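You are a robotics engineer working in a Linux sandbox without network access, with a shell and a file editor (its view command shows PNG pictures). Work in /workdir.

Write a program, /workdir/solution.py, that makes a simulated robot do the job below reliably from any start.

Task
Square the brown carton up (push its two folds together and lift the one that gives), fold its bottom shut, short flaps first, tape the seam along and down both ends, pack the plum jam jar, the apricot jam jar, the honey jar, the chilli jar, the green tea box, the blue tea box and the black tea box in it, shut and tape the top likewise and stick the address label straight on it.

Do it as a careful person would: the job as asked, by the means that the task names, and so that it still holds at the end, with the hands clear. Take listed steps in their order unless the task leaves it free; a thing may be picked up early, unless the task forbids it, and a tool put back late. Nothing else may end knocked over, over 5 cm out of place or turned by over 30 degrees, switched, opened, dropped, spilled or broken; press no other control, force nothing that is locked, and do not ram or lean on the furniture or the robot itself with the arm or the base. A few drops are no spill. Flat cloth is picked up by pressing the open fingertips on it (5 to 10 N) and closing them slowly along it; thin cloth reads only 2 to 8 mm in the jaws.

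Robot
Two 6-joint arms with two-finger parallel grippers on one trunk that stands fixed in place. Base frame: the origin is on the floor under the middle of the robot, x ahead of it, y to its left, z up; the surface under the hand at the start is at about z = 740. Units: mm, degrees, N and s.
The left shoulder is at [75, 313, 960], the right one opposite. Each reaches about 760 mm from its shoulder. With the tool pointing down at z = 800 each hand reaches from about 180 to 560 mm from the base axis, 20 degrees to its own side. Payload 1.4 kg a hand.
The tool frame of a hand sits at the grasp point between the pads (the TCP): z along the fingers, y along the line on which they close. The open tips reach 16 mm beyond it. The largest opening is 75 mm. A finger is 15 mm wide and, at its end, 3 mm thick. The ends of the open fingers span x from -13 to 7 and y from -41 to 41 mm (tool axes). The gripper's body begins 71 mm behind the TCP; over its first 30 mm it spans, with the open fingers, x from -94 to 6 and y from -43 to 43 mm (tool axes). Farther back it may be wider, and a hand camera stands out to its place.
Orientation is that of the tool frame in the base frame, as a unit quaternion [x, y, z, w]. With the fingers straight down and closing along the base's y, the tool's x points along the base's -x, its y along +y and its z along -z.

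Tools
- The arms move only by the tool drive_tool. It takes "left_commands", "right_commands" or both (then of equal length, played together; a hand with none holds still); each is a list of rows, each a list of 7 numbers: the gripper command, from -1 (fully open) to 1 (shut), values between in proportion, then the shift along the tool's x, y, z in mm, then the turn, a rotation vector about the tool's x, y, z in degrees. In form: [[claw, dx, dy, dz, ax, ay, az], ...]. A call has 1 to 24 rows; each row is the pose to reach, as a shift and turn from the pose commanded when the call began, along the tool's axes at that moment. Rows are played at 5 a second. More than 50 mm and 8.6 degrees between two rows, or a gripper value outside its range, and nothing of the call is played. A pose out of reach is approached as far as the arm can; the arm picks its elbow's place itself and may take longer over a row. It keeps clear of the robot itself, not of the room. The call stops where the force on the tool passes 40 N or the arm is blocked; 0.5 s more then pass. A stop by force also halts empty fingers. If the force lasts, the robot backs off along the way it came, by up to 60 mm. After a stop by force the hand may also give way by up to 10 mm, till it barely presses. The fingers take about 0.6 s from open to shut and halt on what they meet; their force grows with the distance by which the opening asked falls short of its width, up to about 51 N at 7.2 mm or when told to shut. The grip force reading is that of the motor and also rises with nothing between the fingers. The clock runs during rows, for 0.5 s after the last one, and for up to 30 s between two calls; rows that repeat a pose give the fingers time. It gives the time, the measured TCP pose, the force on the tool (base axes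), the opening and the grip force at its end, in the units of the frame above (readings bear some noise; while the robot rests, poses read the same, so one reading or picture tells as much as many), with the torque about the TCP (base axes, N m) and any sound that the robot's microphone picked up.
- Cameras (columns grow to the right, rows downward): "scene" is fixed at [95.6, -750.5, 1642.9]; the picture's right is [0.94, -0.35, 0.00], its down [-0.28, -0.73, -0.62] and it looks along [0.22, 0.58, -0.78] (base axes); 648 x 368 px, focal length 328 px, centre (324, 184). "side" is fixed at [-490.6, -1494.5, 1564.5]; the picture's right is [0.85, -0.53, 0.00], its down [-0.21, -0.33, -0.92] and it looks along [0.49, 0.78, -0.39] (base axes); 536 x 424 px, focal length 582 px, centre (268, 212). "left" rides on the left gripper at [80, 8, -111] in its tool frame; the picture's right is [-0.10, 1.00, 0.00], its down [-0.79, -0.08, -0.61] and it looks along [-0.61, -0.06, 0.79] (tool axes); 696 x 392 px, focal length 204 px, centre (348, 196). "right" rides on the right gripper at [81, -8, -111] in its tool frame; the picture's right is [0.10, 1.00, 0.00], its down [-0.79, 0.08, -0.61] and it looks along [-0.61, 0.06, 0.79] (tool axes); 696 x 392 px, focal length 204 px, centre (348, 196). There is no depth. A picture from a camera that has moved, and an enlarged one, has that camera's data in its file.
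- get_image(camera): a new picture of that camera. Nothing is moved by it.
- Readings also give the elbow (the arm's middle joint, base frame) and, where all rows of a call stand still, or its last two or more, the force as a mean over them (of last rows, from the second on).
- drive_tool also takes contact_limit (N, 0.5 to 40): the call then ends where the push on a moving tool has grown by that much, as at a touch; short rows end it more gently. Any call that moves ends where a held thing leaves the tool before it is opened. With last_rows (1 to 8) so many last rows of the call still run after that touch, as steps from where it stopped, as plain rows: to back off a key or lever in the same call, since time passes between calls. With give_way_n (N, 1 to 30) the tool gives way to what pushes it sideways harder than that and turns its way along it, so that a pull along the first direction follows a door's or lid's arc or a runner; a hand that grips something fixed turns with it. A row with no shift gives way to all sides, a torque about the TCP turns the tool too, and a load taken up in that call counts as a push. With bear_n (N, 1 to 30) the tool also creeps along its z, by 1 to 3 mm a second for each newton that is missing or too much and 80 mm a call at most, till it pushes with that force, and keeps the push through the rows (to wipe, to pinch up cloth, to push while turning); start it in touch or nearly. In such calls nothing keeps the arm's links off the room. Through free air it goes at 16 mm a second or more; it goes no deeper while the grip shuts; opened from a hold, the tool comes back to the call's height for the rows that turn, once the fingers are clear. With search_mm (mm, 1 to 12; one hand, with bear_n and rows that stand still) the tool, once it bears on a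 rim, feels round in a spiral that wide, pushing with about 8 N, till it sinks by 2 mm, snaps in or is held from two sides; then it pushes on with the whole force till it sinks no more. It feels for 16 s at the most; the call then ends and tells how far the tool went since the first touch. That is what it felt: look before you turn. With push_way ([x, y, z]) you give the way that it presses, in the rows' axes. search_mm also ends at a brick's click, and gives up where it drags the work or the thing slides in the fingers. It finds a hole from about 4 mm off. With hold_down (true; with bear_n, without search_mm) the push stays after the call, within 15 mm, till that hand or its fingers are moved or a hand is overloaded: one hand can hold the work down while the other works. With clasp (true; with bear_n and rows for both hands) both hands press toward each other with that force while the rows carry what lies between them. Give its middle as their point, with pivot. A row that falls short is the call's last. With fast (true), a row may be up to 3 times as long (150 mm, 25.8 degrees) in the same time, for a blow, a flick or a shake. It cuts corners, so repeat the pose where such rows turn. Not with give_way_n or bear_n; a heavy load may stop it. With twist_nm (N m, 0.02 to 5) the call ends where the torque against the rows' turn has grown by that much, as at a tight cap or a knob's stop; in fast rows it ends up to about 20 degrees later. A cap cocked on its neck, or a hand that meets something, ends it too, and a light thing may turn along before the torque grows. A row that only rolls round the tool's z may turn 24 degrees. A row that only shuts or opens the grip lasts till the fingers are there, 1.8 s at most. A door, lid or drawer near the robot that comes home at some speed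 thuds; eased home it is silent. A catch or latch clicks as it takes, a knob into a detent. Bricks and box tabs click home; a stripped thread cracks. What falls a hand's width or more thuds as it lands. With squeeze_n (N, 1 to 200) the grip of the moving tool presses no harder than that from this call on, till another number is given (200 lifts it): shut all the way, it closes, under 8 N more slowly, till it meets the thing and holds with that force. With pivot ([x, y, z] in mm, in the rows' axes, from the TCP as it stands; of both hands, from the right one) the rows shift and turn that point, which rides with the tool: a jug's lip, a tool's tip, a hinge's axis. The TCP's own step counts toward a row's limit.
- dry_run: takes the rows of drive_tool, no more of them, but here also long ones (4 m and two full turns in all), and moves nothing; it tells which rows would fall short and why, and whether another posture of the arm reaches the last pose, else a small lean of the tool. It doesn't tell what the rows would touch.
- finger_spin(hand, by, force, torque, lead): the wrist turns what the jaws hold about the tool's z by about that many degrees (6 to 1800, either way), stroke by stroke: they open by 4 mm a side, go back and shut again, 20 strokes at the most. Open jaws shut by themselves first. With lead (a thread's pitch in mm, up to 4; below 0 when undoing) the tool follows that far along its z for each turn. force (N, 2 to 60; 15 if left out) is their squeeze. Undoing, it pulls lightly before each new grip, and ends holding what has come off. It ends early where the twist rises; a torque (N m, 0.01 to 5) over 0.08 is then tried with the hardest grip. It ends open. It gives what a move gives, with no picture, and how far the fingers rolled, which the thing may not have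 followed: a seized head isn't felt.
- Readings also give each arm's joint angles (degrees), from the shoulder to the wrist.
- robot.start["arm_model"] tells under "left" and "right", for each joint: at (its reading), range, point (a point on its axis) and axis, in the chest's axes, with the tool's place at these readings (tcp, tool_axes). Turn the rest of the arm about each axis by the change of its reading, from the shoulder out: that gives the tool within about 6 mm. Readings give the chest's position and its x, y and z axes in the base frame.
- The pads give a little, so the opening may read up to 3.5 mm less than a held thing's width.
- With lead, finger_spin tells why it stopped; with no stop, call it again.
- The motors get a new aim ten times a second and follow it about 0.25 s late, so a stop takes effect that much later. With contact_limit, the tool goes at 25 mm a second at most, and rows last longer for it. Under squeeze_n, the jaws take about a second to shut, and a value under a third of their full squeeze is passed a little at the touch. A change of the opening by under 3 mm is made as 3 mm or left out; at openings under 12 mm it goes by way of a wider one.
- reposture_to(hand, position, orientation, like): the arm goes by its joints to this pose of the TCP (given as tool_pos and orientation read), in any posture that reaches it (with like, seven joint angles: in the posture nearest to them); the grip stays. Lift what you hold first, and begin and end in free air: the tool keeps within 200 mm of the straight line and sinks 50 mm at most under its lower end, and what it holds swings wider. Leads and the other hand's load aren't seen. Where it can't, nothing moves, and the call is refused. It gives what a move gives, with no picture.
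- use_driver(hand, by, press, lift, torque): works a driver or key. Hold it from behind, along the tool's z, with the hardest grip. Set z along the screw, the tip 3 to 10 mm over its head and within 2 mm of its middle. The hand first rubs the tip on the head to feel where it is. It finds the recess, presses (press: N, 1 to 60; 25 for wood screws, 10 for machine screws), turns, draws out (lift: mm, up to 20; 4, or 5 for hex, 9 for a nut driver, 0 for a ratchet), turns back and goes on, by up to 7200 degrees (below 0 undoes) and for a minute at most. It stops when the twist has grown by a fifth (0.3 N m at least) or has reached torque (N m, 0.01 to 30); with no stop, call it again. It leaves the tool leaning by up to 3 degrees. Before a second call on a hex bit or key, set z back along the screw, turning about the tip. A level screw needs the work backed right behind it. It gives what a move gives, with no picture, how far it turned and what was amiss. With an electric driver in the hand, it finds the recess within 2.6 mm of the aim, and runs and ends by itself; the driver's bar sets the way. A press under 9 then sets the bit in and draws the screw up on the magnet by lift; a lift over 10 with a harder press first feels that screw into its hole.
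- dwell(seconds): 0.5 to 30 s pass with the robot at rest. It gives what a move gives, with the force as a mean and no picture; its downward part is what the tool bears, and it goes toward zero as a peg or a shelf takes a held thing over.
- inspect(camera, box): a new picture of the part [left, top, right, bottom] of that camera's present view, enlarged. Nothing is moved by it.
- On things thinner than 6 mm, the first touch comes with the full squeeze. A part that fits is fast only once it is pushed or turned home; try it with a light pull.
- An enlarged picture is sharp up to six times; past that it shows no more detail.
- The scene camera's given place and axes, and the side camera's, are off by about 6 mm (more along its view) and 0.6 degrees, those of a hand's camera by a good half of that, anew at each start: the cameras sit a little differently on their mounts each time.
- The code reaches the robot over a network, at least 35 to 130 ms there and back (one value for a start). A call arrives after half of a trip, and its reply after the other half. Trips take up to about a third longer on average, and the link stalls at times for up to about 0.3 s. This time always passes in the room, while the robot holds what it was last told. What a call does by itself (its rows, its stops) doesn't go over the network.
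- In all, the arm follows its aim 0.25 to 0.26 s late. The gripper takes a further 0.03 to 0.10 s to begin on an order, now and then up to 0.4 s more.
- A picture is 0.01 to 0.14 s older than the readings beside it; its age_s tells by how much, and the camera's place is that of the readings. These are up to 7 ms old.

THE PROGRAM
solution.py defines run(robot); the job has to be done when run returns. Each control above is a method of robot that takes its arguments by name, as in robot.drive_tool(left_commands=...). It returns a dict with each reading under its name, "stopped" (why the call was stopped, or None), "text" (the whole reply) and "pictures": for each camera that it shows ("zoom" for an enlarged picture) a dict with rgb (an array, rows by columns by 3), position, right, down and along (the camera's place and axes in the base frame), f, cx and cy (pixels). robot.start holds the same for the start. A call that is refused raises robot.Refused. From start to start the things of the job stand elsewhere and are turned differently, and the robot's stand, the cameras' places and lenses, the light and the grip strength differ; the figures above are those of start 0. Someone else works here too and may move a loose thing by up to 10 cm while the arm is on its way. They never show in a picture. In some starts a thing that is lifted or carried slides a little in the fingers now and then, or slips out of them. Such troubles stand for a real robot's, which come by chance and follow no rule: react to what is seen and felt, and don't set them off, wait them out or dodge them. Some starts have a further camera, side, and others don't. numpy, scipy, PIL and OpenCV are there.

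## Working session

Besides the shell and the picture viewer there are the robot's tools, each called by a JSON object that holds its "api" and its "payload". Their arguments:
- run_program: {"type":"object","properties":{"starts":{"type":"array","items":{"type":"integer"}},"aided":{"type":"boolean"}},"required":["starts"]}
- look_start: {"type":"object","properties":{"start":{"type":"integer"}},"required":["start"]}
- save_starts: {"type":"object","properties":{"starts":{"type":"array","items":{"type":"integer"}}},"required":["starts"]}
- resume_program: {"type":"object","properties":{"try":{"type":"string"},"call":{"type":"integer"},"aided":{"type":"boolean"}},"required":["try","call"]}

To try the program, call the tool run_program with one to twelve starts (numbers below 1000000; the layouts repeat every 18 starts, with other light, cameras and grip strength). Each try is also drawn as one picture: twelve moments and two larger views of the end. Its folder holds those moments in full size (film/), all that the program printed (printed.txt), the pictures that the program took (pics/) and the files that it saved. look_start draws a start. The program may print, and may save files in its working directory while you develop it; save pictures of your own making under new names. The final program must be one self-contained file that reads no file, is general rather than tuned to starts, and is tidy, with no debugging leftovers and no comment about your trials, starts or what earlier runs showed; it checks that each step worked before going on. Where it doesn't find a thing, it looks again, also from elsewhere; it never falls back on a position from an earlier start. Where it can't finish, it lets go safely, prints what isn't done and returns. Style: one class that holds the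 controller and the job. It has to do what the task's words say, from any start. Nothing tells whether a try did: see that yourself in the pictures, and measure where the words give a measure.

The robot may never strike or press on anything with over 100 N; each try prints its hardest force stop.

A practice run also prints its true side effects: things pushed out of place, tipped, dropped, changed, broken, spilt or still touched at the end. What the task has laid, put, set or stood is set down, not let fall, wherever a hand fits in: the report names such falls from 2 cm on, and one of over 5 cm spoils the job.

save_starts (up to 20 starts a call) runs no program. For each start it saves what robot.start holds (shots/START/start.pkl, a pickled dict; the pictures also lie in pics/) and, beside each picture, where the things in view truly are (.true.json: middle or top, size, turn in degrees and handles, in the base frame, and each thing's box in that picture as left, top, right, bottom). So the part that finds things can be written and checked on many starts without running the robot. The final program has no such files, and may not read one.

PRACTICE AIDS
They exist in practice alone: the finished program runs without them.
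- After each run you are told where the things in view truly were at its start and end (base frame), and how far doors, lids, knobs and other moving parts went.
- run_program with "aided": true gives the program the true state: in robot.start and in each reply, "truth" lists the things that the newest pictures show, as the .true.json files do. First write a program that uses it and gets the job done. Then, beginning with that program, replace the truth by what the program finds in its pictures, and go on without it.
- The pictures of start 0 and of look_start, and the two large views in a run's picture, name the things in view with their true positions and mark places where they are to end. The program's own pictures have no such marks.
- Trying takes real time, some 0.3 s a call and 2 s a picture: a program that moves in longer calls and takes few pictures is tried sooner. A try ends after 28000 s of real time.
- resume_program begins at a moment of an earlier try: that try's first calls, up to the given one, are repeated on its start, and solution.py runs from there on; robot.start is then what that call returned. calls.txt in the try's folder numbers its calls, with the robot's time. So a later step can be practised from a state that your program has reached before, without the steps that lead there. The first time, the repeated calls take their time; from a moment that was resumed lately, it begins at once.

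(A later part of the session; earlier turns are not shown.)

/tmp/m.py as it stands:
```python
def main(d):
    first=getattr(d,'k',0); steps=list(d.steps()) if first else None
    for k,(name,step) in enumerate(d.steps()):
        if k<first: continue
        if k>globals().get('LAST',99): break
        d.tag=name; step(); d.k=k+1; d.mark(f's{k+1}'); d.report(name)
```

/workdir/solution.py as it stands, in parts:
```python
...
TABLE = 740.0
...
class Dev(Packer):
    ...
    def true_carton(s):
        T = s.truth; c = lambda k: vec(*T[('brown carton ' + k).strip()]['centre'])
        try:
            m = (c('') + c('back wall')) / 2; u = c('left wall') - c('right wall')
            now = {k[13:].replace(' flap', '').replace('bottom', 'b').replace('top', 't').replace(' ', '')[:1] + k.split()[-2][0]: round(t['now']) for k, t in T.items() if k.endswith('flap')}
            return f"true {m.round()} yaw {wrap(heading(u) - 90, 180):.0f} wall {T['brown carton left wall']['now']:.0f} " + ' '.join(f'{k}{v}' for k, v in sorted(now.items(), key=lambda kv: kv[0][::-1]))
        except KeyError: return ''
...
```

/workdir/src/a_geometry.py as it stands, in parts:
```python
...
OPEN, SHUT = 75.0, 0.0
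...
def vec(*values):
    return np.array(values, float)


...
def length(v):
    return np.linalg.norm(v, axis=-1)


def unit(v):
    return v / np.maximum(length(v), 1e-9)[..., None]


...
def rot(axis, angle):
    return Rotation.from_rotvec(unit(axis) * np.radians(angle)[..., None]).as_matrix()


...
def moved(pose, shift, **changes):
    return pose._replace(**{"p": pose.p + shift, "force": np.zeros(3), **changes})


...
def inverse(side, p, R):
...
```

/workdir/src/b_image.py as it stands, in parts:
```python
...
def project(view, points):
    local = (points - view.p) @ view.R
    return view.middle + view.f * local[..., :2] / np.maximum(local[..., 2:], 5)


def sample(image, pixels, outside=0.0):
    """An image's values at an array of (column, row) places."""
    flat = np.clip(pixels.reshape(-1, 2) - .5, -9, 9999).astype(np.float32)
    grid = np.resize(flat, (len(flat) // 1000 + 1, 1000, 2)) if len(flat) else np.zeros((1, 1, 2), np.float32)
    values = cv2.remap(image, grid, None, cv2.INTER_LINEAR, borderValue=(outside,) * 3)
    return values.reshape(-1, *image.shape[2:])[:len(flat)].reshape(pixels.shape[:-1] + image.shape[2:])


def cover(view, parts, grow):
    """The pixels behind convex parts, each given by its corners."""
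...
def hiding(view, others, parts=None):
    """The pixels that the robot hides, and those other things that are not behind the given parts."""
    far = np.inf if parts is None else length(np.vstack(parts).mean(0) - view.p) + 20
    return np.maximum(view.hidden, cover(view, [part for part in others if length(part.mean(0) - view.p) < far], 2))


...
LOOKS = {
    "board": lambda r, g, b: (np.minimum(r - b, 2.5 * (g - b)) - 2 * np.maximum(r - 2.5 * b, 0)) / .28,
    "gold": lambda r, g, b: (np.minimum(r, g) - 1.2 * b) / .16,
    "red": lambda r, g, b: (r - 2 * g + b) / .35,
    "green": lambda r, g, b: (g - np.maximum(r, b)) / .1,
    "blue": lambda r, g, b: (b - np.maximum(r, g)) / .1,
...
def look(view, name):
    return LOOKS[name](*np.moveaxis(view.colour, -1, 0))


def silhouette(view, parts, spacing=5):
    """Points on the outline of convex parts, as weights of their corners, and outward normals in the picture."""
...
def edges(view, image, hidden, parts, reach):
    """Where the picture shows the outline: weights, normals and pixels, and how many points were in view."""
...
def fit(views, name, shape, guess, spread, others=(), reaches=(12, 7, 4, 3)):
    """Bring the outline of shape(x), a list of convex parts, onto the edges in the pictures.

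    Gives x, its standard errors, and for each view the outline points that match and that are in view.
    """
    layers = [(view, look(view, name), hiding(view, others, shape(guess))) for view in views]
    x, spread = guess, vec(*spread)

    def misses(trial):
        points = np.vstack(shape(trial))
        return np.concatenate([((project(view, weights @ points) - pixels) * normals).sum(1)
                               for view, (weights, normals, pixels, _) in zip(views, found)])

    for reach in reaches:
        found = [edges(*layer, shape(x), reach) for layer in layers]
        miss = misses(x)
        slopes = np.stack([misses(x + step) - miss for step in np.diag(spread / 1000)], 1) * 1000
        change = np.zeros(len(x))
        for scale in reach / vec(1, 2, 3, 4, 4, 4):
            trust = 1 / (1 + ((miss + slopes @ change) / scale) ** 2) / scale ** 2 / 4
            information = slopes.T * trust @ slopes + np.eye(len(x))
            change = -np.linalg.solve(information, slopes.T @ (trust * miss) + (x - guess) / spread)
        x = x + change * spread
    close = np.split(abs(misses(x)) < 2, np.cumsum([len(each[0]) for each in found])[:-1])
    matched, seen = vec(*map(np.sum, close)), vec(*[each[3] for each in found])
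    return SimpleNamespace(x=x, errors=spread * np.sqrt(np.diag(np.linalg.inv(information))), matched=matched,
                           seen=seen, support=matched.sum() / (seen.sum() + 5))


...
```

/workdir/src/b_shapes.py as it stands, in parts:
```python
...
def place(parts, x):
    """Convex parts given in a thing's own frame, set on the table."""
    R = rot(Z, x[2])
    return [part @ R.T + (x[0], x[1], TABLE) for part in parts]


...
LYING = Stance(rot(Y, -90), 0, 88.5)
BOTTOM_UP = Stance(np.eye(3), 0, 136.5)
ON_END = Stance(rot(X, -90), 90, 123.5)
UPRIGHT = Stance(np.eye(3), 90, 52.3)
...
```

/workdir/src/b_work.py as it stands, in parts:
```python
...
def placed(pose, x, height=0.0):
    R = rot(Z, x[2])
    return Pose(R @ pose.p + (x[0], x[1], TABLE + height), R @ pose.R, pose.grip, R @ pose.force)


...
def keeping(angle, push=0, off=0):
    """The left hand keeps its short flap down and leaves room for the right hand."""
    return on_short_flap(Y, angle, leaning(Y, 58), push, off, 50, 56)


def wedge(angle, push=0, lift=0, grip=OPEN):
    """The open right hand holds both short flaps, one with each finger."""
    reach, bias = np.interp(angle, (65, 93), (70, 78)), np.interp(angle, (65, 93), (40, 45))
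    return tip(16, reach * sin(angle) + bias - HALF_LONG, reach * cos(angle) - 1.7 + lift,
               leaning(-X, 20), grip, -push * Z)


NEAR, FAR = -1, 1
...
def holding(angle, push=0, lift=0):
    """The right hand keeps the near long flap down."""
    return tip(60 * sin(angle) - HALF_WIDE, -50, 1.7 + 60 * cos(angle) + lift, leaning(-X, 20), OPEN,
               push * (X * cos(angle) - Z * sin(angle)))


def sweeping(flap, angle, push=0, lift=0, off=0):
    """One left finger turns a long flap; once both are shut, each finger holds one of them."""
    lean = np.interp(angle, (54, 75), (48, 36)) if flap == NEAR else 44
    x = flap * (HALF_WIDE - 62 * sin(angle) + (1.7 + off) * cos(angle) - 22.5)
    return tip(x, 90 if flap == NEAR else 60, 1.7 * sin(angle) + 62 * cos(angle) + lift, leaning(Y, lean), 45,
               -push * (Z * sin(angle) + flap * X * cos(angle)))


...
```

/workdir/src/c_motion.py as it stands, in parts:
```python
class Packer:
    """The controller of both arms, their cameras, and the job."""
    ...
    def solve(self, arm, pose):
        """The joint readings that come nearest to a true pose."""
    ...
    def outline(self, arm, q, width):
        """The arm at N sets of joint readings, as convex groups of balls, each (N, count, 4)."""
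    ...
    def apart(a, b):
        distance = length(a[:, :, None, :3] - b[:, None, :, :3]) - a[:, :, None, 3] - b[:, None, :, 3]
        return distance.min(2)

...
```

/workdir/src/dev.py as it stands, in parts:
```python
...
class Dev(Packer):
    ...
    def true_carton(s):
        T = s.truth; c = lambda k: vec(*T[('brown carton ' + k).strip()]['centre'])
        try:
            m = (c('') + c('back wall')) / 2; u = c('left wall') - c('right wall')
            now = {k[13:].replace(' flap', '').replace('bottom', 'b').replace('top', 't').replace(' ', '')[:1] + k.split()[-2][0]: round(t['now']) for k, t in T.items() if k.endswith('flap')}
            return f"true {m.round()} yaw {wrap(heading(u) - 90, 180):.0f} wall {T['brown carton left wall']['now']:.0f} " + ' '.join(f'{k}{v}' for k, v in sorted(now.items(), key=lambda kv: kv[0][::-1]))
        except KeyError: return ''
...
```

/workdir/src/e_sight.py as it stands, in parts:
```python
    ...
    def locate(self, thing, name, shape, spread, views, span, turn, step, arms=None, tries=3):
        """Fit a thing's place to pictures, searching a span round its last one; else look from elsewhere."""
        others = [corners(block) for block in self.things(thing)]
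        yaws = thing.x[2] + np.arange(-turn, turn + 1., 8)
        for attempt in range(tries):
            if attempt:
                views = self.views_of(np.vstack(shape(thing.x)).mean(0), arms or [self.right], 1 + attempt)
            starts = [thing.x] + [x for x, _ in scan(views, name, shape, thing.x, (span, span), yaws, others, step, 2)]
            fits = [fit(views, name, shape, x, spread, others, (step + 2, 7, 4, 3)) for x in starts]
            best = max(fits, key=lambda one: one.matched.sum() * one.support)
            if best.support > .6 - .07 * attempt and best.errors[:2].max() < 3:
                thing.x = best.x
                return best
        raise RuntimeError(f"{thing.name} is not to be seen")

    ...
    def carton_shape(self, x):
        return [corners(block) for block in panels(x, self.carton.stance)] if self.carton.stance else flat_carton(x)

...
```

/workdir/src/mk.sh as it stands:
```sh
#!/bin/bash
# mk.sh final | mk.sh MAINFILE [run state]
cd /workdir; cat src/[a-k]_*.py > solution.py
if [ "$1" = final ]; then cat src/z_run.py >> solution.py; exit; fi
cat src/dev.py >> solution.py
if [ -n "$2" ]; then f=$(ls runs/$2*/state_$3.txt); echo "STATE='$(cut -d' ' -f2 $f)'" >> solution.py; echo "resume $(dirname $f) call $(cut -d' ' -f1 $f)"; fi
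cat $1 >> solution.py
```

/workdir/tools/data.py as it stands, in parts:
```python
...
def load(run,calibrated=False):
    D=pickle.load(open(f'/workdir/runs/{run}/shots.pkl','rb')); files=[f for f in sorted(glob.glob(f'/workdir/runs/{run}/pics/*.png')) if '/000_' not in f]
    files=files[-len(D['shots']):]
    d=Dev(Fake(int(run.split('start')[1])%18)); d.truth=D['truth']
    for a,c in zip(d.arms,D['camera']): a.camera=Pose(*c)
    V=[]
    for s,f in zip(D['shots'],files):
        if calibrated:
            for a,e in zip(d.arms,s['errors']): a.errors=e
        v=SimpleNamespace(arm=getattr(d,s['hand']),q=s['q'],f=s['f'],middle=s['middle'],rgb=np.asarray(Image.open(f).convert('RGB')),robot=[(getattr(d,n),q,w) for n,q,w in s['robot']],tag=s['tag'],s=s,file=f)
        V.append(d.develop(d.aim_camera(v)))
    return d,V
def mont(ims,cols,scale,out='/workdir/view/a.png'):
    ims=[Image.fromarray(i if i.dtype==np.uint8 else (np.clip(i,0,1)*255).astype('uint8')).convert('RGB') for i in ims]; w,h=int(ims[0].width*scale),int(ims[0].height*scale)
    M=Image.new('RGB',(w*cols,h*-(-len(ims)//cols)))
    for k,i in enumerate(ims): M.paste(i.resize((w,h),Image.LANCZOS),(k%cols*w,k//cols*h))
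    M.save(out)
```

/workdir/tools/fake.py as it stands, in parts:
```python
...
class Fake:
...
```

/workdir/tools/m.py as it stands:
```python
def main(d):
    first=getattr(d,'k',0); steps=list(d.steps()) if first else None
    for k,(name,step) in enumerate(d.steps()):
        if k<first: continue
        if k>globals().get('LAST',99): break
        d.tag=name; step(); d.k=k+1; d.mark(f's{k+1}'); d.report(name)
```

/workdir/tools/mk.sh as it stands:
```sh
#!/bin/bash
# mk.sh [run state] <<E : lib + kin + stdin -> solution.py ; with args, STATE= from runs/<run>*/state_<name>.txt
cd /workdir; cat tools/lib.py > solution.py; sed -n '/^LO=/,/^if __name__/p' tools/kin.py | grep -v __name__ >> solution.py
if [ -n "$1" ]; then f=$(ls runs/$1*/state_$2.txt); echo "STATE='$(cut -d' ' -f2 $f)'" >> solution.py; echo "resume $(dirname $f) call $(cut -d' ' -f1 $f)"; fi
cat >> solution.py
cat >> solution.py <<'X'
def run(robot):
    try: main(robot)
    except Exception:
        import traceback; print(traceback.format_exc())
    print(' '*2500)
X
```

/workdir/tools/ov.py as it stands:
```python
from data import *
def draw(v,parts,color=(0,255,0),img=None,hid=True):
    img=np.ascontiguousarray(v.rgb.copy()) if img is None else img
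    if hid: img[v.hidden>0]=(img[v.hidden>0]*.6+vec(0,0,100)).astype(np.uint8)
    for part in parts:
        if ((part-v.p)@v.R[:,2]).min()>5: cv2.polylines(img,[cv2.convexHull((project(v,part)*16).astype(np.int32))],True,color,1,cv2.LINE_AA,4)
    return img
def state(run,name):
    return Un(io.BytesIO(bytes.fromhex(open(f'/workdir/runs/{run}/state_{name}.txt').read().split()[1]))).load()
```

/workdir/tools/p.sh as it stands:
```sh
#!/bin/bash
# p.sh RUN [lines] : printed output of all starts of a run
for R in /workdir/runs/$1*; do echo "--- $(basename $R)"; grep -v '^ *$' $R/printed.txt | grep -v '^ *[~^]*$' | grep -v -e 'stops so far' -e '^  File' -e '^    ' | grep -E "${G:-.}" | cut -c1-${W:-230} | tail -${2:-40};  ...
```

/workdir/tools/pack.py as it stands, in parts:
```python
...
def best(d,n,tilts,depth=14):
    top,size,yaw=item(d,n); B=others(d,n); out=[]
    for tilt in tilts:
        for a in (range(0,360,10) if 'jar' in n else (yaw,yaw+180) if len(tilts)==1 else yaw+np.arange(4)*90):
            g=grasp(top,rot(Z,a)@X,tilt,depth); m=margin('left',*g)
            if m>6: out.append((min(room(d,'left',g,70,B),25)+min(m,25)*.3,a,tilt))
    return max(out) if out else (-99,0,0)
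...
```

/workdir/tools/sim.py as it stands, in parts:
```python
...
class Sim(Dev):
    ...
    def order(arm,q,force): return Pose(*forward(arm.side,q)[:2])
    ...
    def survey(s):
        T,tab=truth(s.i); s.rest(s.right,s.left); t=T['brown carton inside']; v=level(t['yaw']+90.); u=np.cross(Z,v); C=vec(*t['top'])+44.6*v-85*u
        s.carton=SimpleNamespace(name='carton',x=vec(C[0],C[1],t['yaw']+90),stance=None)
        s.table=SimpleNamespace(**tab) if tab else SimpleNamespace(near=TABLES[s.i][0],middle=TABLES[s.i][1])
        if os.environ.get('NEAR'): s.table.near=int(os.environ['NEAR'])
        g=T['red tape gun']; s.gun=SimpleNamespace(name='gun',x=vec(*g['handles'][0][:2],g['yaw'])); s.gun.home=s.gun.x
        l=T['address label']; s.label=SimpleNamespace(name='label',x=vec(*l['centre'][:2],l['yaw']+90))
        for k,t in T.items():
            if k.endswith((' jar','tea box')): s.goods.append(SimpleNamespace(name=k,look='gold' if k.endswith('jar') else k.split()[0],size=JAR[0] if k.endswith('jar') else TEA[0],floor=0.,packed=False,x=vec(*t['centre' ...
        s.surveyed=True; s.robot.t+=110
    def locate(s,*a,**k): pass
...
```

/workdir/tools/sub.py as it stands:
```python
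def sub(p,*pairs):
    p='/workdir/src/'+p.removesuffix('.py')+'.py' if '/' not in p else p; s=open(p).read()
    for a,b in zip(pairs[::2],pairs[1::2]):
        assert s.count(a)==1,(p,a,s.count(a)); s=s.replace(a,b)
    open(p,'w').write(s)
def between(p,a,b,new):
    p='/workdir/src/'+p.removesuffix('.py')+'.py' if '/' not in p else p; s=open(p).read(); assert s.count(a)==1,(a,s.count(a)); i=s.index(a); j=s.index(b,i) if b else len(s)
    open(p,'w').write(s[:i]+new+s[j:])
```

```bash
cd /workdir; cat > /tmp/a.py <<'E'
import sys; sys.path.insert(0,'/workdir/tools')
from ov import *
names='f1 f2 body motor camera j5 wrist fore bend upper'.split()
d=Dev(Fake(7))
def table(ql,qr,wl,wr):
    L=d.outline(d.left,ql[None],wl); R=d.outline(d.right,qr[None],wr)
    return np.array([[d.apart(a,b).min() for b in R] for a in L])
M=np.full((10,10),999.)
for f in sorted(glob.glob('/workdir/runs/0[67]*/shots.pkl')):
    D=pickle.load(open(f,'rb'))
    for e in D.get('trace',[])[:-1]:
        a,b=e['arms']['left'],e['arms']['right']
        if length(a['p']-b['p'])<400 and e['moved']: M=np.minimum(M,table(inverse(-1,*a['command'][:2]),inverse(1,*b['command'][:2]),a['w'],b['w']))
print(np.minimum(M,M.T).round().astype(int)[:8,:9])
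def show(name,l,r,x,h):
    q=[inverse(a.side,*Packer.order(a,d.solve(a,placed(p,x,h)),placed(p,x,h).force)[:2]) for a,p in zip(d.arms,(l,r))]
    T=table(*q,l.grip,r.grip); T[:5,:5]=999; k=np.argsort(T.ravel())[:3]; print(name,[(round(T.ravel()[i]),names[i//10],names[i%10]) for i in k])
for x in (vec(428,-60,54),vec(445,-60,54),vec(420,-45,58)):
    W=wedge(100)._replace(force=vec(0,1.2,-11)); print(x)
    show('over',sweeping(NEAR,0,0,50,12),W,x,102.5); show('at',sweeping(NEAR,0,0,0,12),W,x,102.5); show('20',sweeping(NEAR,20,8),W,x,102.5); show('54',sweeping(NEAR,54,8),W,x,102.5)
    for a in (54,75,88): show(f'up{a}',sweeping(NEAR,a,9),wedge(93,0,75,SHUT),x,102.5); show(f' up{a} right',sweeping(NEAR,a,9),moved(wedge(93,0,75,SHUT),vec(0,-50,0)),x,102.5)
    show('hold',sweeping(NEAR,88,11),holding(88,0,30),x,102.5)
x=vec(415,-55,10); show('leave',moved(keeping(85,0,8),vec(0,65,55)),wedge(91,5.5),x,187); show('keep',keeping(92,1),wedge(91,5.5),x,187); show('keep2',keeping(85,0,8),wedge(91,5.5),x,187)
E
python3 /tmp/a.py
```

```text
[[  6  18  26  47  61  45  52  46  63]
 [ 18  89  26  56  59  60  53  49  66]
 [ 26  26  40  59  60  29  67  52 106]
 [ 47  56  59  92  92  56 105  84 127]
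 [ 61  59  60  92 130  78 122 113 178]
 [ 45  60  29  56  78  50  80  43  53]
 [ 52  53  67 105 122  80 132 107 128]
 [ 46  49  52  84 113  43 107 128 140]]
[428. -60.  54.]
over [(21, 'f1', 'fore'), (22, 'f2', 'fore'), (27, 'body', 'fore')]
at [(37, 'j5', 'fore'), (39, 'f1', 'fore'), (43, 'f1', 'wrist')]
20 [(48, 'j5', 'fore'), (53, 'f2', 'wrist'), (59, 'f1', 'wrist')]
54 [(61, 'j5', 'fore'), (62, 'f2', 'wrist'), (71, 'j5', 'wrist')]
up54 [(75, 'j5', 'body'), (85, 'j5', 'motor'), (89, 'j5', 'wrist')]
 up54 right [(123, 'j5', 'body'), (134, 'j5', 'motor'), (136, 'j5', 'wrist')]
up75 [(32, 'j5', 'body'), (44, 'j5', 'motor'), (56, 'j5', 'wrist')]
 up75 right [(80, 'j5', 'body'), (93, 'j5', 'motor'), (101, 'j5', 'wrist')]
up88 [(30, 'j5', 'body'), (48, 'j5', 'motor'), (53, 'j5', 'f1')]
 up88 right [(79, 'j5', 'body'), (96, 'j5', 'motor'), (100, 'j5', 'f1')]
hold [(72, 'j5', 'f1'), (84, 'j5', 'body'), (96, 'j5', 'motor')]
[445. -60.  54.]
over [(17, 'f2', 'fore'), (19, 'f1', 'fore'), (23, 'body', 'fore')]
at [(33, 'j5', 'fore'), (38, 'f1', 'fore'), (43, 'f1', 'wrist')]
20 [(46, 'j5', 'fore'), (51, 'f2', 'wrist'), (58, 'f2', 'fore')]
54 [(59, 'j5', 'fore'), (62, 'f2', 'wrist'), (71, 'j5', 'wrist')]
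up54 [(75, 'j5', 'body'), (84, 'j5', 'motor'), (88, 'j5', 'wrist')]
 up54 right [(123, 'j5', 'body'), (133, 'j5', 'motor'), (136, 'j5', 'wrist')]
up75 [(31, 'j5', 'body'), (43, 'j5', 'motor'), (56, 'j5', 'wrist')]
 up75 right [(79, 'j5', 'body'), (92, 'j5', 'motor'), (101, 'j5', 'wrist')]
up88 [(29, 'j5', 'body'), (47, 'j5', 'motor'), (52, 'j5', 'f1')]
 up88 right [(78, 'j5', 'body'), (96, 'j5', 'motor'), (100, 'j5', 'f1')]
hold [(71, 'j5', 'f1'), (83, 'j5', 'body'), (95, 'j5', 'motor')]
[420. -45.  58.]
over [(19, 'f1', 'fore'), (20, 'f2', 'fore'), (24, 'body', 'fore')]
at [(33, 'j5', 'fore'), (39, 'f1', 'fore'), (43, 'f1', 'wrist')]
20 [(44, 'j5', 'fore'), (53, 'f2', 'wrist'), (59, 'f1', 'wrist')]
54 [(58, 'j5', 'fore'), (62, 'f2', 'wrist'), (71, 'j5', 'wrist')]
up54 [(76, 'j5', 'body'), (87, 'j5', 'motor'), (90, 'j5', 'wrist')]
 up54 right [(124, 'j5', 'body'), (135, 'j5', 'motor'), (138, 'j5', 'wrist')]
up75 [(33, 'j5', 'body'), (46, 'j5', 'motor'), (58, 'j5', 'wrist')]
 up75 right [(81, 'j5', 'body'), (95, 'j5', 'motor'), (102, 'j5', 'wrist')]
up88 [(31, 'j5', 'body'), (50, 'j5', 'motor'), (55, 'j5', 'f1')]
 up88 right [(80, 'j5', 'body'), (98, 'j5', 'motor'), (102, 'j5', 'f1')]
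hold [(74, 'j5', 'f1'), (85, 'j5', 'body'), (96, 'j5', 'motor')]
leave [(73, 'f1', 'j5'), (94, 'body', 'j5'), (101, 'f2', 'j5')]
keep [(49, 'f1', 'j5'), (54, 'body', 'j5'), (62, 'j5', 'j5')]
keep2 [(34, 'f1', 'j5'), (44, 'body', 'j5'), (59, 'f2', 'wrist')]
```

```bash
cd /workdir; for r in runs/071*; do echo $r $(stat -c '%y' $r/solution.py | cut -c12-19) $(for s in s1 s2 s4 s5 s8 fail; do [ -f $r/state_$s.txt ] && echo -n "$s=$(stat -c '%y' $r/state_$s.txt | cut -c12-19) "; done) $(stat -c '%y' $r/film.png | cut -c12-19) $(tail -1 $r/calls.txt); done; for f in $(ls runs/071_start49/pics/*.png | sed -n '5p;20p;40p;60p;80p'); do stat -c '%y %n' $f | cut -c12-19,36-; done
```

```text
runs/071_start43 16:40:12 s1=16:47:06 s2=16:53:25 s4=16:59:14 s5=17:03:39 s8=17:14:12 fail=17:16:30 00:00:00 540 1099.2 s drive_tool
runs/071_start47 16:41:26 s1=16:47:39 fail=16:53:40 00:00:00 197 379.8 s drive_tool
runs/071_start48 16:41:26 s1=16:47:19 s2=16:52:55 s4=16:58:52 s5=17:02:53 fail=17:07:15 00:00:00 365 803.2 s drive_tool
runs/071_start49 16:41:24 s1=16:46:49 s2=16:52:29 s4=16:58:46 s5=17:03:16 s8=17:14:26 fail=17:22:27 00:00:00 620 1267.3 s drive_tool
runs/071_start50 16:40:12 s1=16:45:52 fail=16:59:16 00:00:00 282 613.4 s drive_tool
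runs/071_start51 16:40:13 s1=16:46:32 s2=16:51:28 s4=16:58:03 s5=17:02:39 fail=17:05:30 00:00:00 324 722.4 s drive_tool
runs/071_start52 16:40:12 s1=16:46:54 s2=16:58:46 s4=17:06:25 s5=17:10:50 fail=17:14:41 00:00:00 476 1089.4 s drive_tool
runs/071_start53 16:41:25 s1=16:47:02 fail=17:01:26 00:00:00 274 584.3 s drive_tool
00:00:00 runs/071_start49/pics/004_left.png
00:00:00 runs/071_start49/pics/045_left.png
00:00:00 runs/071_start49/pics/120_left.png
00:00:00 runs/071_start49/pics/353_right.png
00:00:00 runs/071_start49/pics/529_right.png
```

```bash
cd /workdir
cat > /tmp/g.py <<'E'
import sys,time; sys.path.insert(0,'/workdir/tools')
from ov import *
def agreement(views,parts,others):
    total=0
    for v in views:
        r,g,b=np.moveaxis(v.colour,-1,0)
        vote=np.clip((r-b-.22*r)/.06,-1,1)
        total+=(vote*cover(v,parts,0)*(1-hiding(v,others,parts))).sum()
    return total
ST={'L':LYING,'B':BOTTOM_UP,'E':ON_END,'U':UPRIGHT}
FL=[(0,0,0,0),(70,70,0,0),(80,80,45,0),(88,88,50,50),(90,90,90,90)]
for run in sys.argv[1:]:
    d,V=load(run,True); S=state(run,'s2'); d.table=S['table']; d.carton=S['carton']
    for k in range(34,len(V)-1):
        a,b=V[k:k+2]
        if a.arm is d.left and b.arm is d.right and a.tag==b.tag and a.tag.startswith(('taping','turning it up','standing','folding')) and (k+2==len(V) or b.s['n']-a.s['n']<6) :
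            for arm,e in zip(d.arms,a.s['errors']): arm.errors=e
            x,st=a.s['carton']; st=[s for s in ST.values() if np.allclose(s.R,st[0]) and s.lower==st[1]][0]; d.truth=b.s['truth']
            H=[(st,np.r_[x[:4],f]) for f in FL] if a.tag.startswith(('taping','folding')) else [(LYING,np.r_[x[:3],np.zeros(5)]),(BOTTOM_UP,x)] if a.tag.startswith('standing') else [(BOTTOM_UP,np.r_[x[:4],[90]*4]),(ON_END,x),(UPRIGHT,x)]
            out=[]; t=time.time()
            for s_,x_ in H:
                d.carton.stance,d.carton.x=s_,x_
                try:
                    r=Packer.locate(d,d.carton,'board',d.carton_shape,(20,20,8,8 if s_.lower==0 else .3,8,8,8,8),[a,b],120,32,12,tries=1); out.append((agreement([a,b],d.carton_shape(r.x),[]),r.support,r.x))
                except RuntimeError: out.append((0,0,x_))
            m=max(o[0] for o in out)+1; best=max(out,key=lambda o:o[0])
            print(run[-2:],k,a.tag[:14],' '.join(f'{o[0]/m:.2f}/{o[1]:.2f}' for o in out),best[2].round().astype(int),d.true_carton()[5:],f'{time.time()-t:.0f}s')
E
(python3 /tmp/g.py 071_start48 071_start51 > /tmp/o1 & python3 /tmp/g.py 071_start52 071_start49 > /tmp/o2; wait); cat /tmp/o1 /tmp/o2 | sed 's/ \+/ /g' | cut -c1-200
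```

```text
48 45 standing it bo 1.00/0.74 0.00/0.00 [453 -58 0 1 -2 2 -1 4] [458. -58. 828.] yaw -1 wall 92 bb0 fb0 lb0 rb0 bt-1 ft0 lt1 rt0 0s
48 47 standing it bo 0.00/0.00 1.00/0.78 [419 -56 9 1 1 0 0 3] [421. -58. 876.] yaw 10 wall 88 bb0 fb0 lb0 rb0 bt-1 ft0 lt1 rt0 0s
48 49 folding the bo 0.00/0.00 1.00/0.80 0.89/0.74 0.00/0.00 0.64/0.61 [420 -59 11 -3 75 66 3 0] [422. -62. 876.] yaw 10 wall 88 bb0 fb0 lb74 rb68 bt-1 ft0 lt1 rt0 1s
48 54 taping the bot 0.00/0.00 0.00/0.00 0.83/0.63 1.00/0.78 1.00/0.83 [414 -73 52 -2 91 90 93 92] [418. -76. 876.] yaw 51 wall 88 bb90 fb90 lb90 rb90 bt-1 ft2 lt1 rt0 1s
48 56 turning it upr 0.00/0.00 1.00/0.61 0.00/0.00 [372 -47 93 0 0 0 0 0] [376. -51. 864.] yaw 55 wall 88 bb90 fb90 lb90 rb90 bt0 ft1 lt1 rt0 0s
48 58 turning it upr 0.00/0.00 1.00/0.66 0.83/0.64 [495 -52 89 0 -4 -1 -4 2] [415. -52. 864.] yaw -80 wall 88 bb90 fb90 lb90 rb90 bt0 ft1 lt1 rt1 0s
51 41 standing it bo 0.00/0.00 1.00/0.77 [418 -55 13 -4 0 -2 2 2] [423. -56. 876.] yaw 13 wall 86 bb0 fb0 lb0 rb0 bt0 ft0 lt0 rt0 0s
51 43 folding the bo 1.00/0.91 0.00/0.00 0.00/0.00 0.00/0.00 0.00/0.00 [419 -53 10 3 0 0 1 -1] [422. -54. 876.] yaw 10 wall 93 bb0 fb0 lb1 rb0 bt0 ft0 lt0 rt0 1s
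51 45 folding the bo 0.00/0.00 1.00/0.73 0.00/0.00 0.00/0.00 0.00/0.00 [418 -55 9 1 74 74 -1 2] [422. -54. 876.] yaw 10 wall 90 bb0 fb0 lb76 rb74 bt0 ft0 lt0 rt0 1s
51 50 taping the bot 0.00/0.00 0.00/0.00 0.77/0.69 1.00/0.83 0.96/0.74 [371 -47 48 -1 85 89 53 53] [376. -48. 876.] yaw 48 wall 90 bb53 fb53 lb88 rb88 bt0 ft1 lt0 rt0 1s
51 52 turning it upr 0.00/0.00 0.00/0.00 0.00/0.00 [448 -50 90 0 90 90 90 90] [ 458. -103. 834.] yaw 72 wall 90 bb59 fb64 lb88 rb88 bt-1 ft1 lt0 rt0 0s
51 55 turning it upr 0.00/0.00 0.00/0.00 0.00/0.00 [448 -50 90 0 90 90 90 90] [ 458. -103. 834.] yaw 72 wall 90 bb59 fb64 lb88 rb88 bt-1 ft1 lt0 rt0 0s
51 60 turning it upr 0.00/0.00 0.00/0.00 0.00/0.00 [448 -50 90 0 90 90 90 90] [ 458. -103. 834.] yaw 72 wall 90 bb52 fb64 lb88 rb88 bt-1 ft1 lt0 rt0 0s
52 65 standing it bo 1.00/0.91 0.00/0.00 [454 -56 0 -8 -1 -2 -5 2] [448. -62. 828.] yaw -0 wall 82 bb0 fb0 lb0 rb0 bt0 ft0 lt0 rt0 0s
52 67 standing it bo 0.00/0.00 1.00/0.88 [414 -55 15 -7 0 0 -1 3] [407. -62. 876.] yaw 14 wall 83 bb0 fb0 lb0 rb0 bt0 ft0 lt0 rt0 0s
52 69 folding the bo 1.00/0.89 0.83/0.66 0.00/0.00 0.00/0.00 0.00/0.00 [417 -54 10 2 -1 0 -1 3] [408. -60. 876.] yaw 9 wall 92 bb0 fb0 lb1 rb0 bt0 ft0 lt0 rt0 1s
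52 71 folding the bo 0.95/0.66 1.00/0.79 0.00/0.00 0.00/0.00 0.00/0.00 [416 -57 10 0 70 64 -1 3] [408. -62. 876.] yaw 9 wall 90 bb0 fb0 lb73 rb69 bt0 ft0 lt0 rt0 1s
52 76 taping the bot 0.00/0.00 0.00/0.00 0.80/0.74 1.00/0.91 1.00/0.86 [424 -64 56 1 90 89 89 86] [416. -70. 876.] yaw 55 wall 91 bb53 fb53 lb88 rb88 bt0 ft2 lt0 rt0 1s
52 78 turning it upr 0.00/0.00 1.00/0.81 0.00/0.00 [454 -48 91 0 1 1 -6 -1] [446. -56. 864.] yaw 39 wall 90 bb51 fb52 lb87 rb87 bt-1 ft1 lt0 rt0 1s
52 80 turning it upr 0.00/0.00 1.00/0.76 0.00/0.00 [450 -50 91 0 -3 5 0 -2] [444. -56. 864.] yaw 41 wall 90 bb51 fb51 lb87 rb87 bt-1 ft1 lt0 rt0 1s
52 83 turning it upr 0.00/0.00 1.00/0.80 0.00/0.00 [431 -96 128 0 2 1 2 2] [ 424. -102. 864.] yaw 67 wall 90 bb51 fb51 lb87 rb87 bt0 ft1 lt0 rt0 0s
52 88 turning it upr 0.00/0.00 1.00/0.62 0.00/0.00 [426 -97 129 0 2 0 2 8] [ 424. -102. 864.] yaw 67 wall 90 bb51 fb51 lb87 rb87 bt0 ft1 lt0 rt0 0s
49 43 standing it bo 0.00/0.00 1.00/0.80 [418 -57 13 -5 0 1 -2 2] [404. -58. 876.] yaw 13 wall 86 bb0 fb0 lb0 rb0 bt0 ft0 lt0 rt0 0s
49 45 folding the bo 1.00/0.82 0.00/0.00 0.00/0.00 0.00/0.00 0.00/0.00 [418 -56 9 4 2 0 0 1] [402. -57. 876.] yaw 10 wall 94 bb0 fb0 lb0 rb0 bt0 ft0 lt0 rt0 1s
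49 47 folding the bo 0.00/0.00 1.00/0.67 0.00/0.00 0.00/0.00 0.00/0.00 [418 -57 8 0 71 73 -1 2] [402. -58. 876.] yaw 9 wall 90 bb0 fb0 lb73 rb72 bt0 ft0 lt0 rt0 1s
49 52 taping the bot 0.00/0.00 0.00/0.00 0.00/0.00 0.95/0.69 1.00/0.84 [438 -64 58 0 90 90 90 89] [422. -62. 876.] yaw 58 wall 90 bb90 fb90 lb90 rb90 bt0 ft1 lt0 rt0 1s
49 54 turning it upr 0.00/0.00 1.00/0.69 0.00/0.00 [428 -49 89 0 -3 -2 3 1] [419. -50. 864.] yaw 55 wall 90 bb90 fb90 lb90 rb90 bt0 ft1 lt0 rt0 0s
49 56 turning it upr 0.98/0.64 0.00/0.00 1.00/0.75 [400 -50 91 0 0 1 -2 -1] [387. -51. 792.] yaw -90 wall 90 bb90 fb90 lb90 rb90 bt0 ft1 lt0 rt1 0s
```

```bash
cd /workdir; cat > /tmp/g.py <<'E'
import sys,time; sys.path.insert(0,'/workdir/tools')
from ov import *
ims=[]
for run,k,st,x in (('071_start48',56,ON_END,(372,-47,93,0,0,0,0,0)),('071_start49',47,BOTTOM_UP,(418,-57,8,0,71,73,-1,2)),('071_start49',80,UPRIGHT,(429,-53,56,0,0,1,0,5))):
    d,V=load(run,True); d.carton=SimpleNamespace(stance=st,x=vec(*x))
    for v in V[k:k+2]:
        parts=d.carton_shape(d.carton.x); im=draw(v,[])
        w,n=silhouette(v,parts); P=project(v,w@np.vstack(parts))
        for p in P: cv2.circle(im,tuple(p.astype(int)),1,(255,0,0),-1)
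        w,n,px,seen=edges(v,look(v,'board'),v.hidden,parts,3)
        for p in px: cv2.circle(im,tuple(p.astype(int)),1,(0,255,0),-1)
        ims.append(im)
mont(ims,2,1)
E
python3 /tmp/g.py
```

```text
(no output)
```

View /workdir/view/a.png

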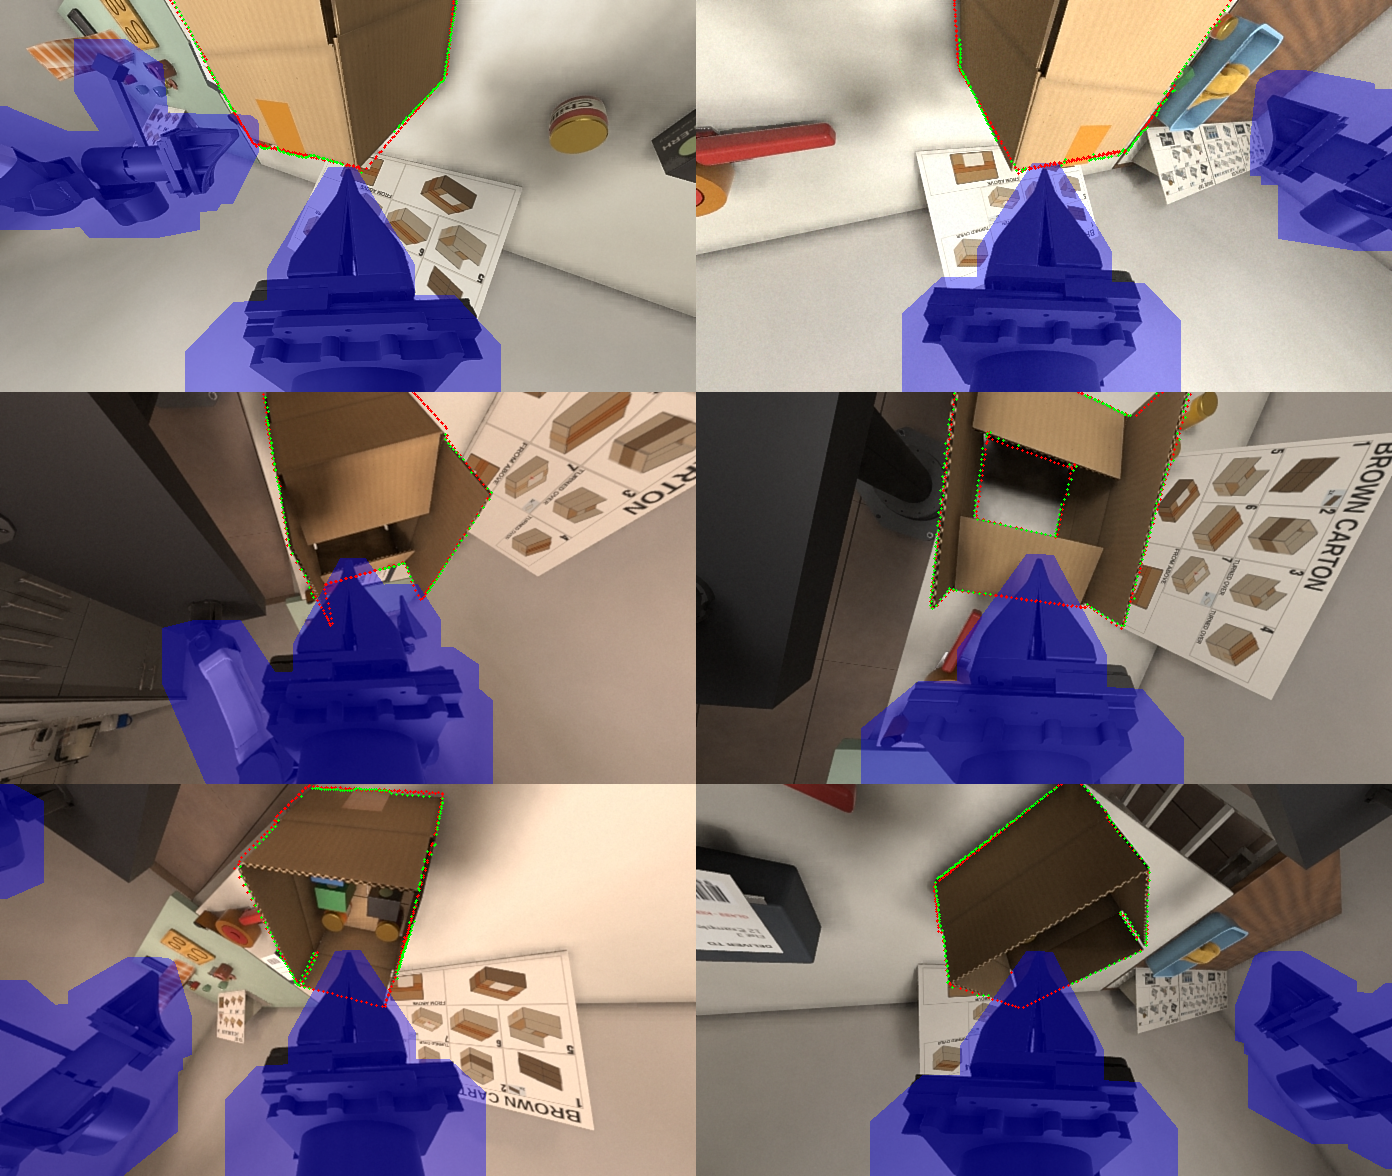

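```bash
cd /workdir; cat > /tmp/e.py <<'E'
import sys; sys.path.insert(0,'/workdir/tools')
from sub import *
sub('b_image',"abs(misses(x)) < 2,","abs(misses(x)) < reaches[-1] / 1.5,")
sub('e_sight',"(step + 2, 7, 4, 3))","2 + step * vec(1, .6, .3, .2))")
E
python3 /tmp/e.py; src/mk.sh tools/m.py; cat > /tmp/g.py <<'E'
import sys,time; sys.path.insert(0,'/workdir/tools')
from ov import *
LOOKS['n1']=lambda r,g,b:(np.minimum(r-b,2.5*(g-b)))/(r+.3)/.3
LOOKS['n2']=lambda r,g,b:np.minimum((np.minimum(r-b,3*(g-b)))/(r+.12)/.4,1)
ST={'L':LYING,'B':BOTTOM_UP,'E':ON_END,'U':UPRIGHT}
FL=[(0,0,0,0),(70,70,0,0),(80,80,45,0),(88,88,50,50),(90,90,90,90)]
R={}
for run in sys.argv[1:]:
    d,V=load(run,True); S=state(run,'s2'); d.table=S['table']; d.carton=S['carton']
    for k in range(34,len(V)-1):
        a,b=V[k:k+2]
        if a.arm is d.left and b.arm is d.right and a.tag==b.tag and a.tag.startswith(('taping','turning it up','standing','folding','sliding')) and b.s['n']-a.s['n']<6 and not (run[-2:] in('51','52','48') and k>{'51':51,'52':77,'48':57}[run[-2:]]):
            for arm,e in zip(d.arms,a.s['errors']): arm.errors=e
            x,st=a.s['carton']; st=[s for s in ST.values() if np.allclose(s.R,st[0]) and s.lower==st[1]][0]; d.truth=b.s['truth']
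            H=[(st,np.r_[x[:4],f]) for f in FL] if a.tag.startswith(('taping','folding','sliding')) else [(LYING,np.r_[x[:3],np.zeros(5)]),(BOTTOM_UP,x)] if a.tag.startswith('standing') else [(BOTTOM_UP,np.r_[x[:4],[90]*4]),(ON_END,x),(UPRIGHT,x)]
            line=''
            for name in ('board','n1','n2'):
                out=[]
                for s_,x_ in H:
                    d.carton.stance,d.carton.x=s_,x_
                    try: r=Packer.locate(d,d.carton,name,d.carton_shape,(20,20,8,8 if s_.lower==0 else .3,5,5,5,5),[a,b],120,32,12,tries=1); out.append((r.support,r.x))
                    except RuntimeError: out.append((0,x_))
                o=sorted(out,key=lambda o:-o[0]); j=[i for i,u in enumerate(out) if u is o[0]][0]; line+=f' | {j} {o[0][0]:.2f} {o[1][0]:.2f}'; R.setdefault(name,[]).append((o[0][0],o[0][0]-o[1][0]))
            print(run[-2:],k,a.tag[:9],line,o[0][1].round().astype(int))
for n,v in R.items(): print(n,(100*np.mean(v,0)),100*np.min(v,0))
E
(python3 /tmp/g.py 071_start48 071_start51 071_start43 > /tmp/o1 & python3 /tmp/g.py 071_start52 071_start49 > /tmp/o2; wait); cat /tmp/o1 /tmp/o2 | sed 's/ \+/ /g' | cut -c1-200
```

```text
48 45 standing | 0 0.91 0.00 | 0 0.93 0.00 | 0 0.89 0.00 [454 -57 0 2 -2 2 -1 0]
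48 47 standing | 1 0.83 0.00 | 1 0.85 0.00 | 1 0.85 0.00 [419 -56 9 1 0 0 0 3]
48 49 folding t | 1 0.89 0.81 | 1 0.90 0.78 | 1 0.89 0.77 [421 -59 11 -3 76 68 3 1]
48 54 taping th | 4 0.93 0.89 | 4 0.89 0.85 | 4 0.87 0.84 [415 -73 52 -2 90 90 91 90]
48 56 turning i | 1 0.71 0.00 | 1 0.72 0.00 | 1 0.71 0.00 [372 -47 93 0 0 0 0 0]
51 41 standing | 1 0.91 0.00 | 1 0.91 0.00 | 1 0.91 0.00 [418 -55 13 -5 -2 -2 2 2]
51 43 folding t | 0 0.96 0.63 | 0 0.94 0.63 | 0 0.94 0.63 [419 -53 10 3 0 0 1 -1]
51 45 folding t | 1 0.90 0.67 | 1 0.88 0.67 | 1 0.88 0.69 [417 -55 9 2 76 74 0 2]
51 50 taping th | 3 0.93 0.79 | 3 0.91 0.78 | 3 0.90 0.77 [371 -47 48 -2 83 88 53 53]
43 52 standing | 1 0.94 0.00 | 1 0.94 0.00 | 1 0.94 0.00 [415 -53 13 -3 1 1 -1 2]
43 54 folding t | 1 0.93 0.68 | 1 0.92 0.66 | 1 0.91 0.65 [415 -52 15 -3 73 71 0 -2]
43 59 taping th | 4 0.98 0.87 | 4 0.93 0.85 | 4 0.91 0.82 [415 -46 57 -1 90 90 88 89]
43 61 turning i | 1 0.96 0.60 | 1 0.97 0.00 | 1 0.96 0.00 [449 -49 89 0 -1 -1 0 1]
43 63 turning i | 2 0.95 0.90 | 2 0.96 0.90 | 2 0.95 0.91 [418 -47 91 0 0 3 4 1]
43 65 sliding i | 0 0.92 0.72 | 0 0.92 0.75 | 0 0.92 0.75 [393 25 51 0 -1 1 0 1]
43 85 sliding i | 0 0.91 0.70 | 0 0.91 0.71 | 0 0.91 0.72 [427 -54 54 1 1 2 1 0]
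board [91. 39.3] [70.7 3.9]
n1 [90.4 43.1] [72.3 3.8]
n2 [89.8 42.7] [71.4 3.6]
52 65 standing | 0 0.98 0.00 | 0 0.98 0.00 | 0 0.98 0.00 [454 -56 0 -8 -1 -2 -1 2]
52 67 standing | 1 0.95 0.00 | 1 0.92 0.00 | 1 0.92 0.00 [414 -56 15 -7 -1 0 -2 3]
52 69 folding t | 0 0.94 0.68 | 0 0.92 0.64 | 0 0.92 0.66 [417 -54 10 2 0 0 -1 3]
52 71 folding t | 1 0.85 0.74 | 1 0.90 0.76 | 1 0.89 0.77 [416 -57 10 -1 70 67 -1 3]
52 76 taping th | 3 0.93 0.88 | 3 0.94 0.89 | 3 0.95 0.89 [424 -65 56 1 89 85 51 55]
49 43 standing | 1 0.93 0.00 | 1 0.90 0.00 | 1 0.90 0.00 [418 -57 13 -5 0 1 -2 2]
49 45 folding t | 0 0.91 0.63 | 0 0.93 0.65 | 0 0.93 0.67 [418 -56 9 4 2 0 0 1]
49 47 folding t | 1 0.78 0.65 | 1 0.80 0.64 | 1 0.83 0.65 [416 -58 8 1 72 73 0 1]
49 52 taping th | 4 0.93 0.78 | 4 0.92 0.78 | 4 0.90 0.77 [438 -64 57 0 90 90 90 90]
49 54 turning i | 1 0.90 0.00 | 1 0.89 0.00 | 1 0.84 0.00 [433 -50 88 0 -1 -2 1 2]
49 56 turning i | 2 0.88 0.72 | 2 0.89 0.61 | 2 0.88 0.62 [400 -50 91 0 0 2 -2 -1]
49 58 sliding i | 0 0.85 0.69 | 0 0.86 0.72 | 0 0.86 0.73 [399 27 51 0 1 3 0 0]
49 80 sliding i | 0 0.82 0.67 | 0 0.83 0.73 | 0 0.82 0.73 [429 -55 55 0 0 3 2 1]
board [89.6 40.1] [78.4 4.9]
n1 [89.8 40.4] [79.7 5.2]
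n2 [89.3 39.5] [82. 5.2]
```

```bash
cd /workdir; cat > /tmp/g.py <<'E'
import sys,time; sys.path.insert(0,'/workdir/tools')
from ov import *
def profile(v,x,h):
    R=rot(Z,x[2]); out=[]
    st=[((0,-123.5,-z),-Y) for z in range(75,0,-5)]+[((0,y,2),Z) for y in range(-110,111,20)]+[((0,123.5,-z),Y) for z in range(5,76,5)]
    for k,(p,n) in enumerate(st):
        P=place([vec(*p)+Z*h+np.outer((-45,-9,9,45),X)],x)[0]; px=project(v,P)
        if k in (15,27): out.append('|')
        if unit(v.p-P[0])@(R@n)<.15 or sample(v.hidden,px,1.).any(): out.append('.'); continue
        c=sample(v.colour,px); q=c[:,2]/c[:,0]; out.append(str(min(9,int(10*q[1:3].mean()/q[[0,3]].mean()))))
    return ''.join(out)
for run in sys.argv[1:]:
    d,V=load(run,True)
    S=state(run,'s5'); x=S['carton'].x
    for v in [v for v in V if v.tag=='taping the bottom'][-2:]: print(run[-2:],v.arm.name[0],profile(v,x,187))
E
python3 /tmp/g.py 071_start48 071_start51 071_start43 071_start52 071_start49
```

```text
48 l ...............|...444444444|666676766776799
48 r ...............|55544444....|...............
51 l ...............|..996747999.|...............
51 r ...............|999999999999|...............
43 l ...............|....44444445|6344444444445..
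43 r ...............|677778776...|...............
52 l ...............|....98879999|955555666666799
52 r ...............|.99999999...|...............
49 l ...............|......994444|444445555667999
49 r ...............|.99999994...|...............
```

```bash
cd /workdir; cat > /tmp/a.py <<'E'
import sys,pickle,glob; sys.path.insert(0,'/workdir')
from solution import *
I=lambda v:str(np.round(v).astype(int).tolist()).replace(' ','')
for run in sys.argv[1:]:
    D=pickle.load(open(f'/workdir/runs/{run}/shots.pkl','rb')); T={}; k=0
    for e in D['trace']:
        T.update(e['truth']); w=e['where']
        if '/square_up:' in w and len(e['moved'])==2:
            x,h=e['site']; R=rot(Z,x[2]); L=lambda p:(vec(*p)-(x[0],x[1],TABLE))@R; o=f"{run[-2:]} {e['n']} {w[-4:]}"
            if e['arms']['left']['aim'][0][2]>775 or e['arms']['right']['aim'][0][2]>890: continue
            for h in ('left','right'):
                a=e['arms'][h]; o+=f" {h[0]}{I(L(a['p']+16*a['R'][:,2]))} lean{np.degrees(np.arcsin(abs((a['R'][:,2]@R)[1]))):.0f} F{I(vec(*a['F'])@R)}"
            c=T.get('brown carton inside'); b=T.get('brown carton left wall')
            print(o, I(L(c['top'])) if c else '', b and b['now'])
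E
python3 /tmp/a.py 071_start52 071_start48; G='table|^   \[' tools/p.sh 071_start52; grep '^   \[' runs/071_start52/printed.txt
```

```text
--- 071_start52
  table {'near': np.float64(220.0), 'middle': np.float64(10.0)} carton [395.2  36.9  20.1] | chilli e=[-1.  6.] z=771; plum e=[-2.  6.] z=771; apricot e=[-4.  7.] z=771; honey e=[0. 5.] z=771; green e=[-3. 11.] z=774 yaw e=0; blue
   [ -0.8  -1.1  -0.3  -2.1   1.8  -2.8 -11.1  -3.3  -2.2  -1.9  -1.5   8.9  -0.3  -0.3   0.1]
   [-1.1 -0.9  1.6 -0.8 -2.5  0.2 10.5  3.5  4.5 -3.2  1.4  1.4  0.3  0.3 -0. ]
   [ -0.8  -1.1  -0.3  -2.1   1.8  -2.8 -11.1  -3.3  -2.2  -1.9  -1.5   8.9  -0.3  -0.3   0.1]
   [-1.1 -0.9  1.6 -0.8 -2.5  0.2 10.5  3.5  4.5 -3.2  1.4  1.4  0.3  0.3 -0. ]Traceback (most recent call last):
  File "/tmp/a.py", line 14, in <module>
    print(o, I(L(c['top'])) if c else '', b and b['now'])
                 ~^^^^^^^
KeyError: 'top'
```

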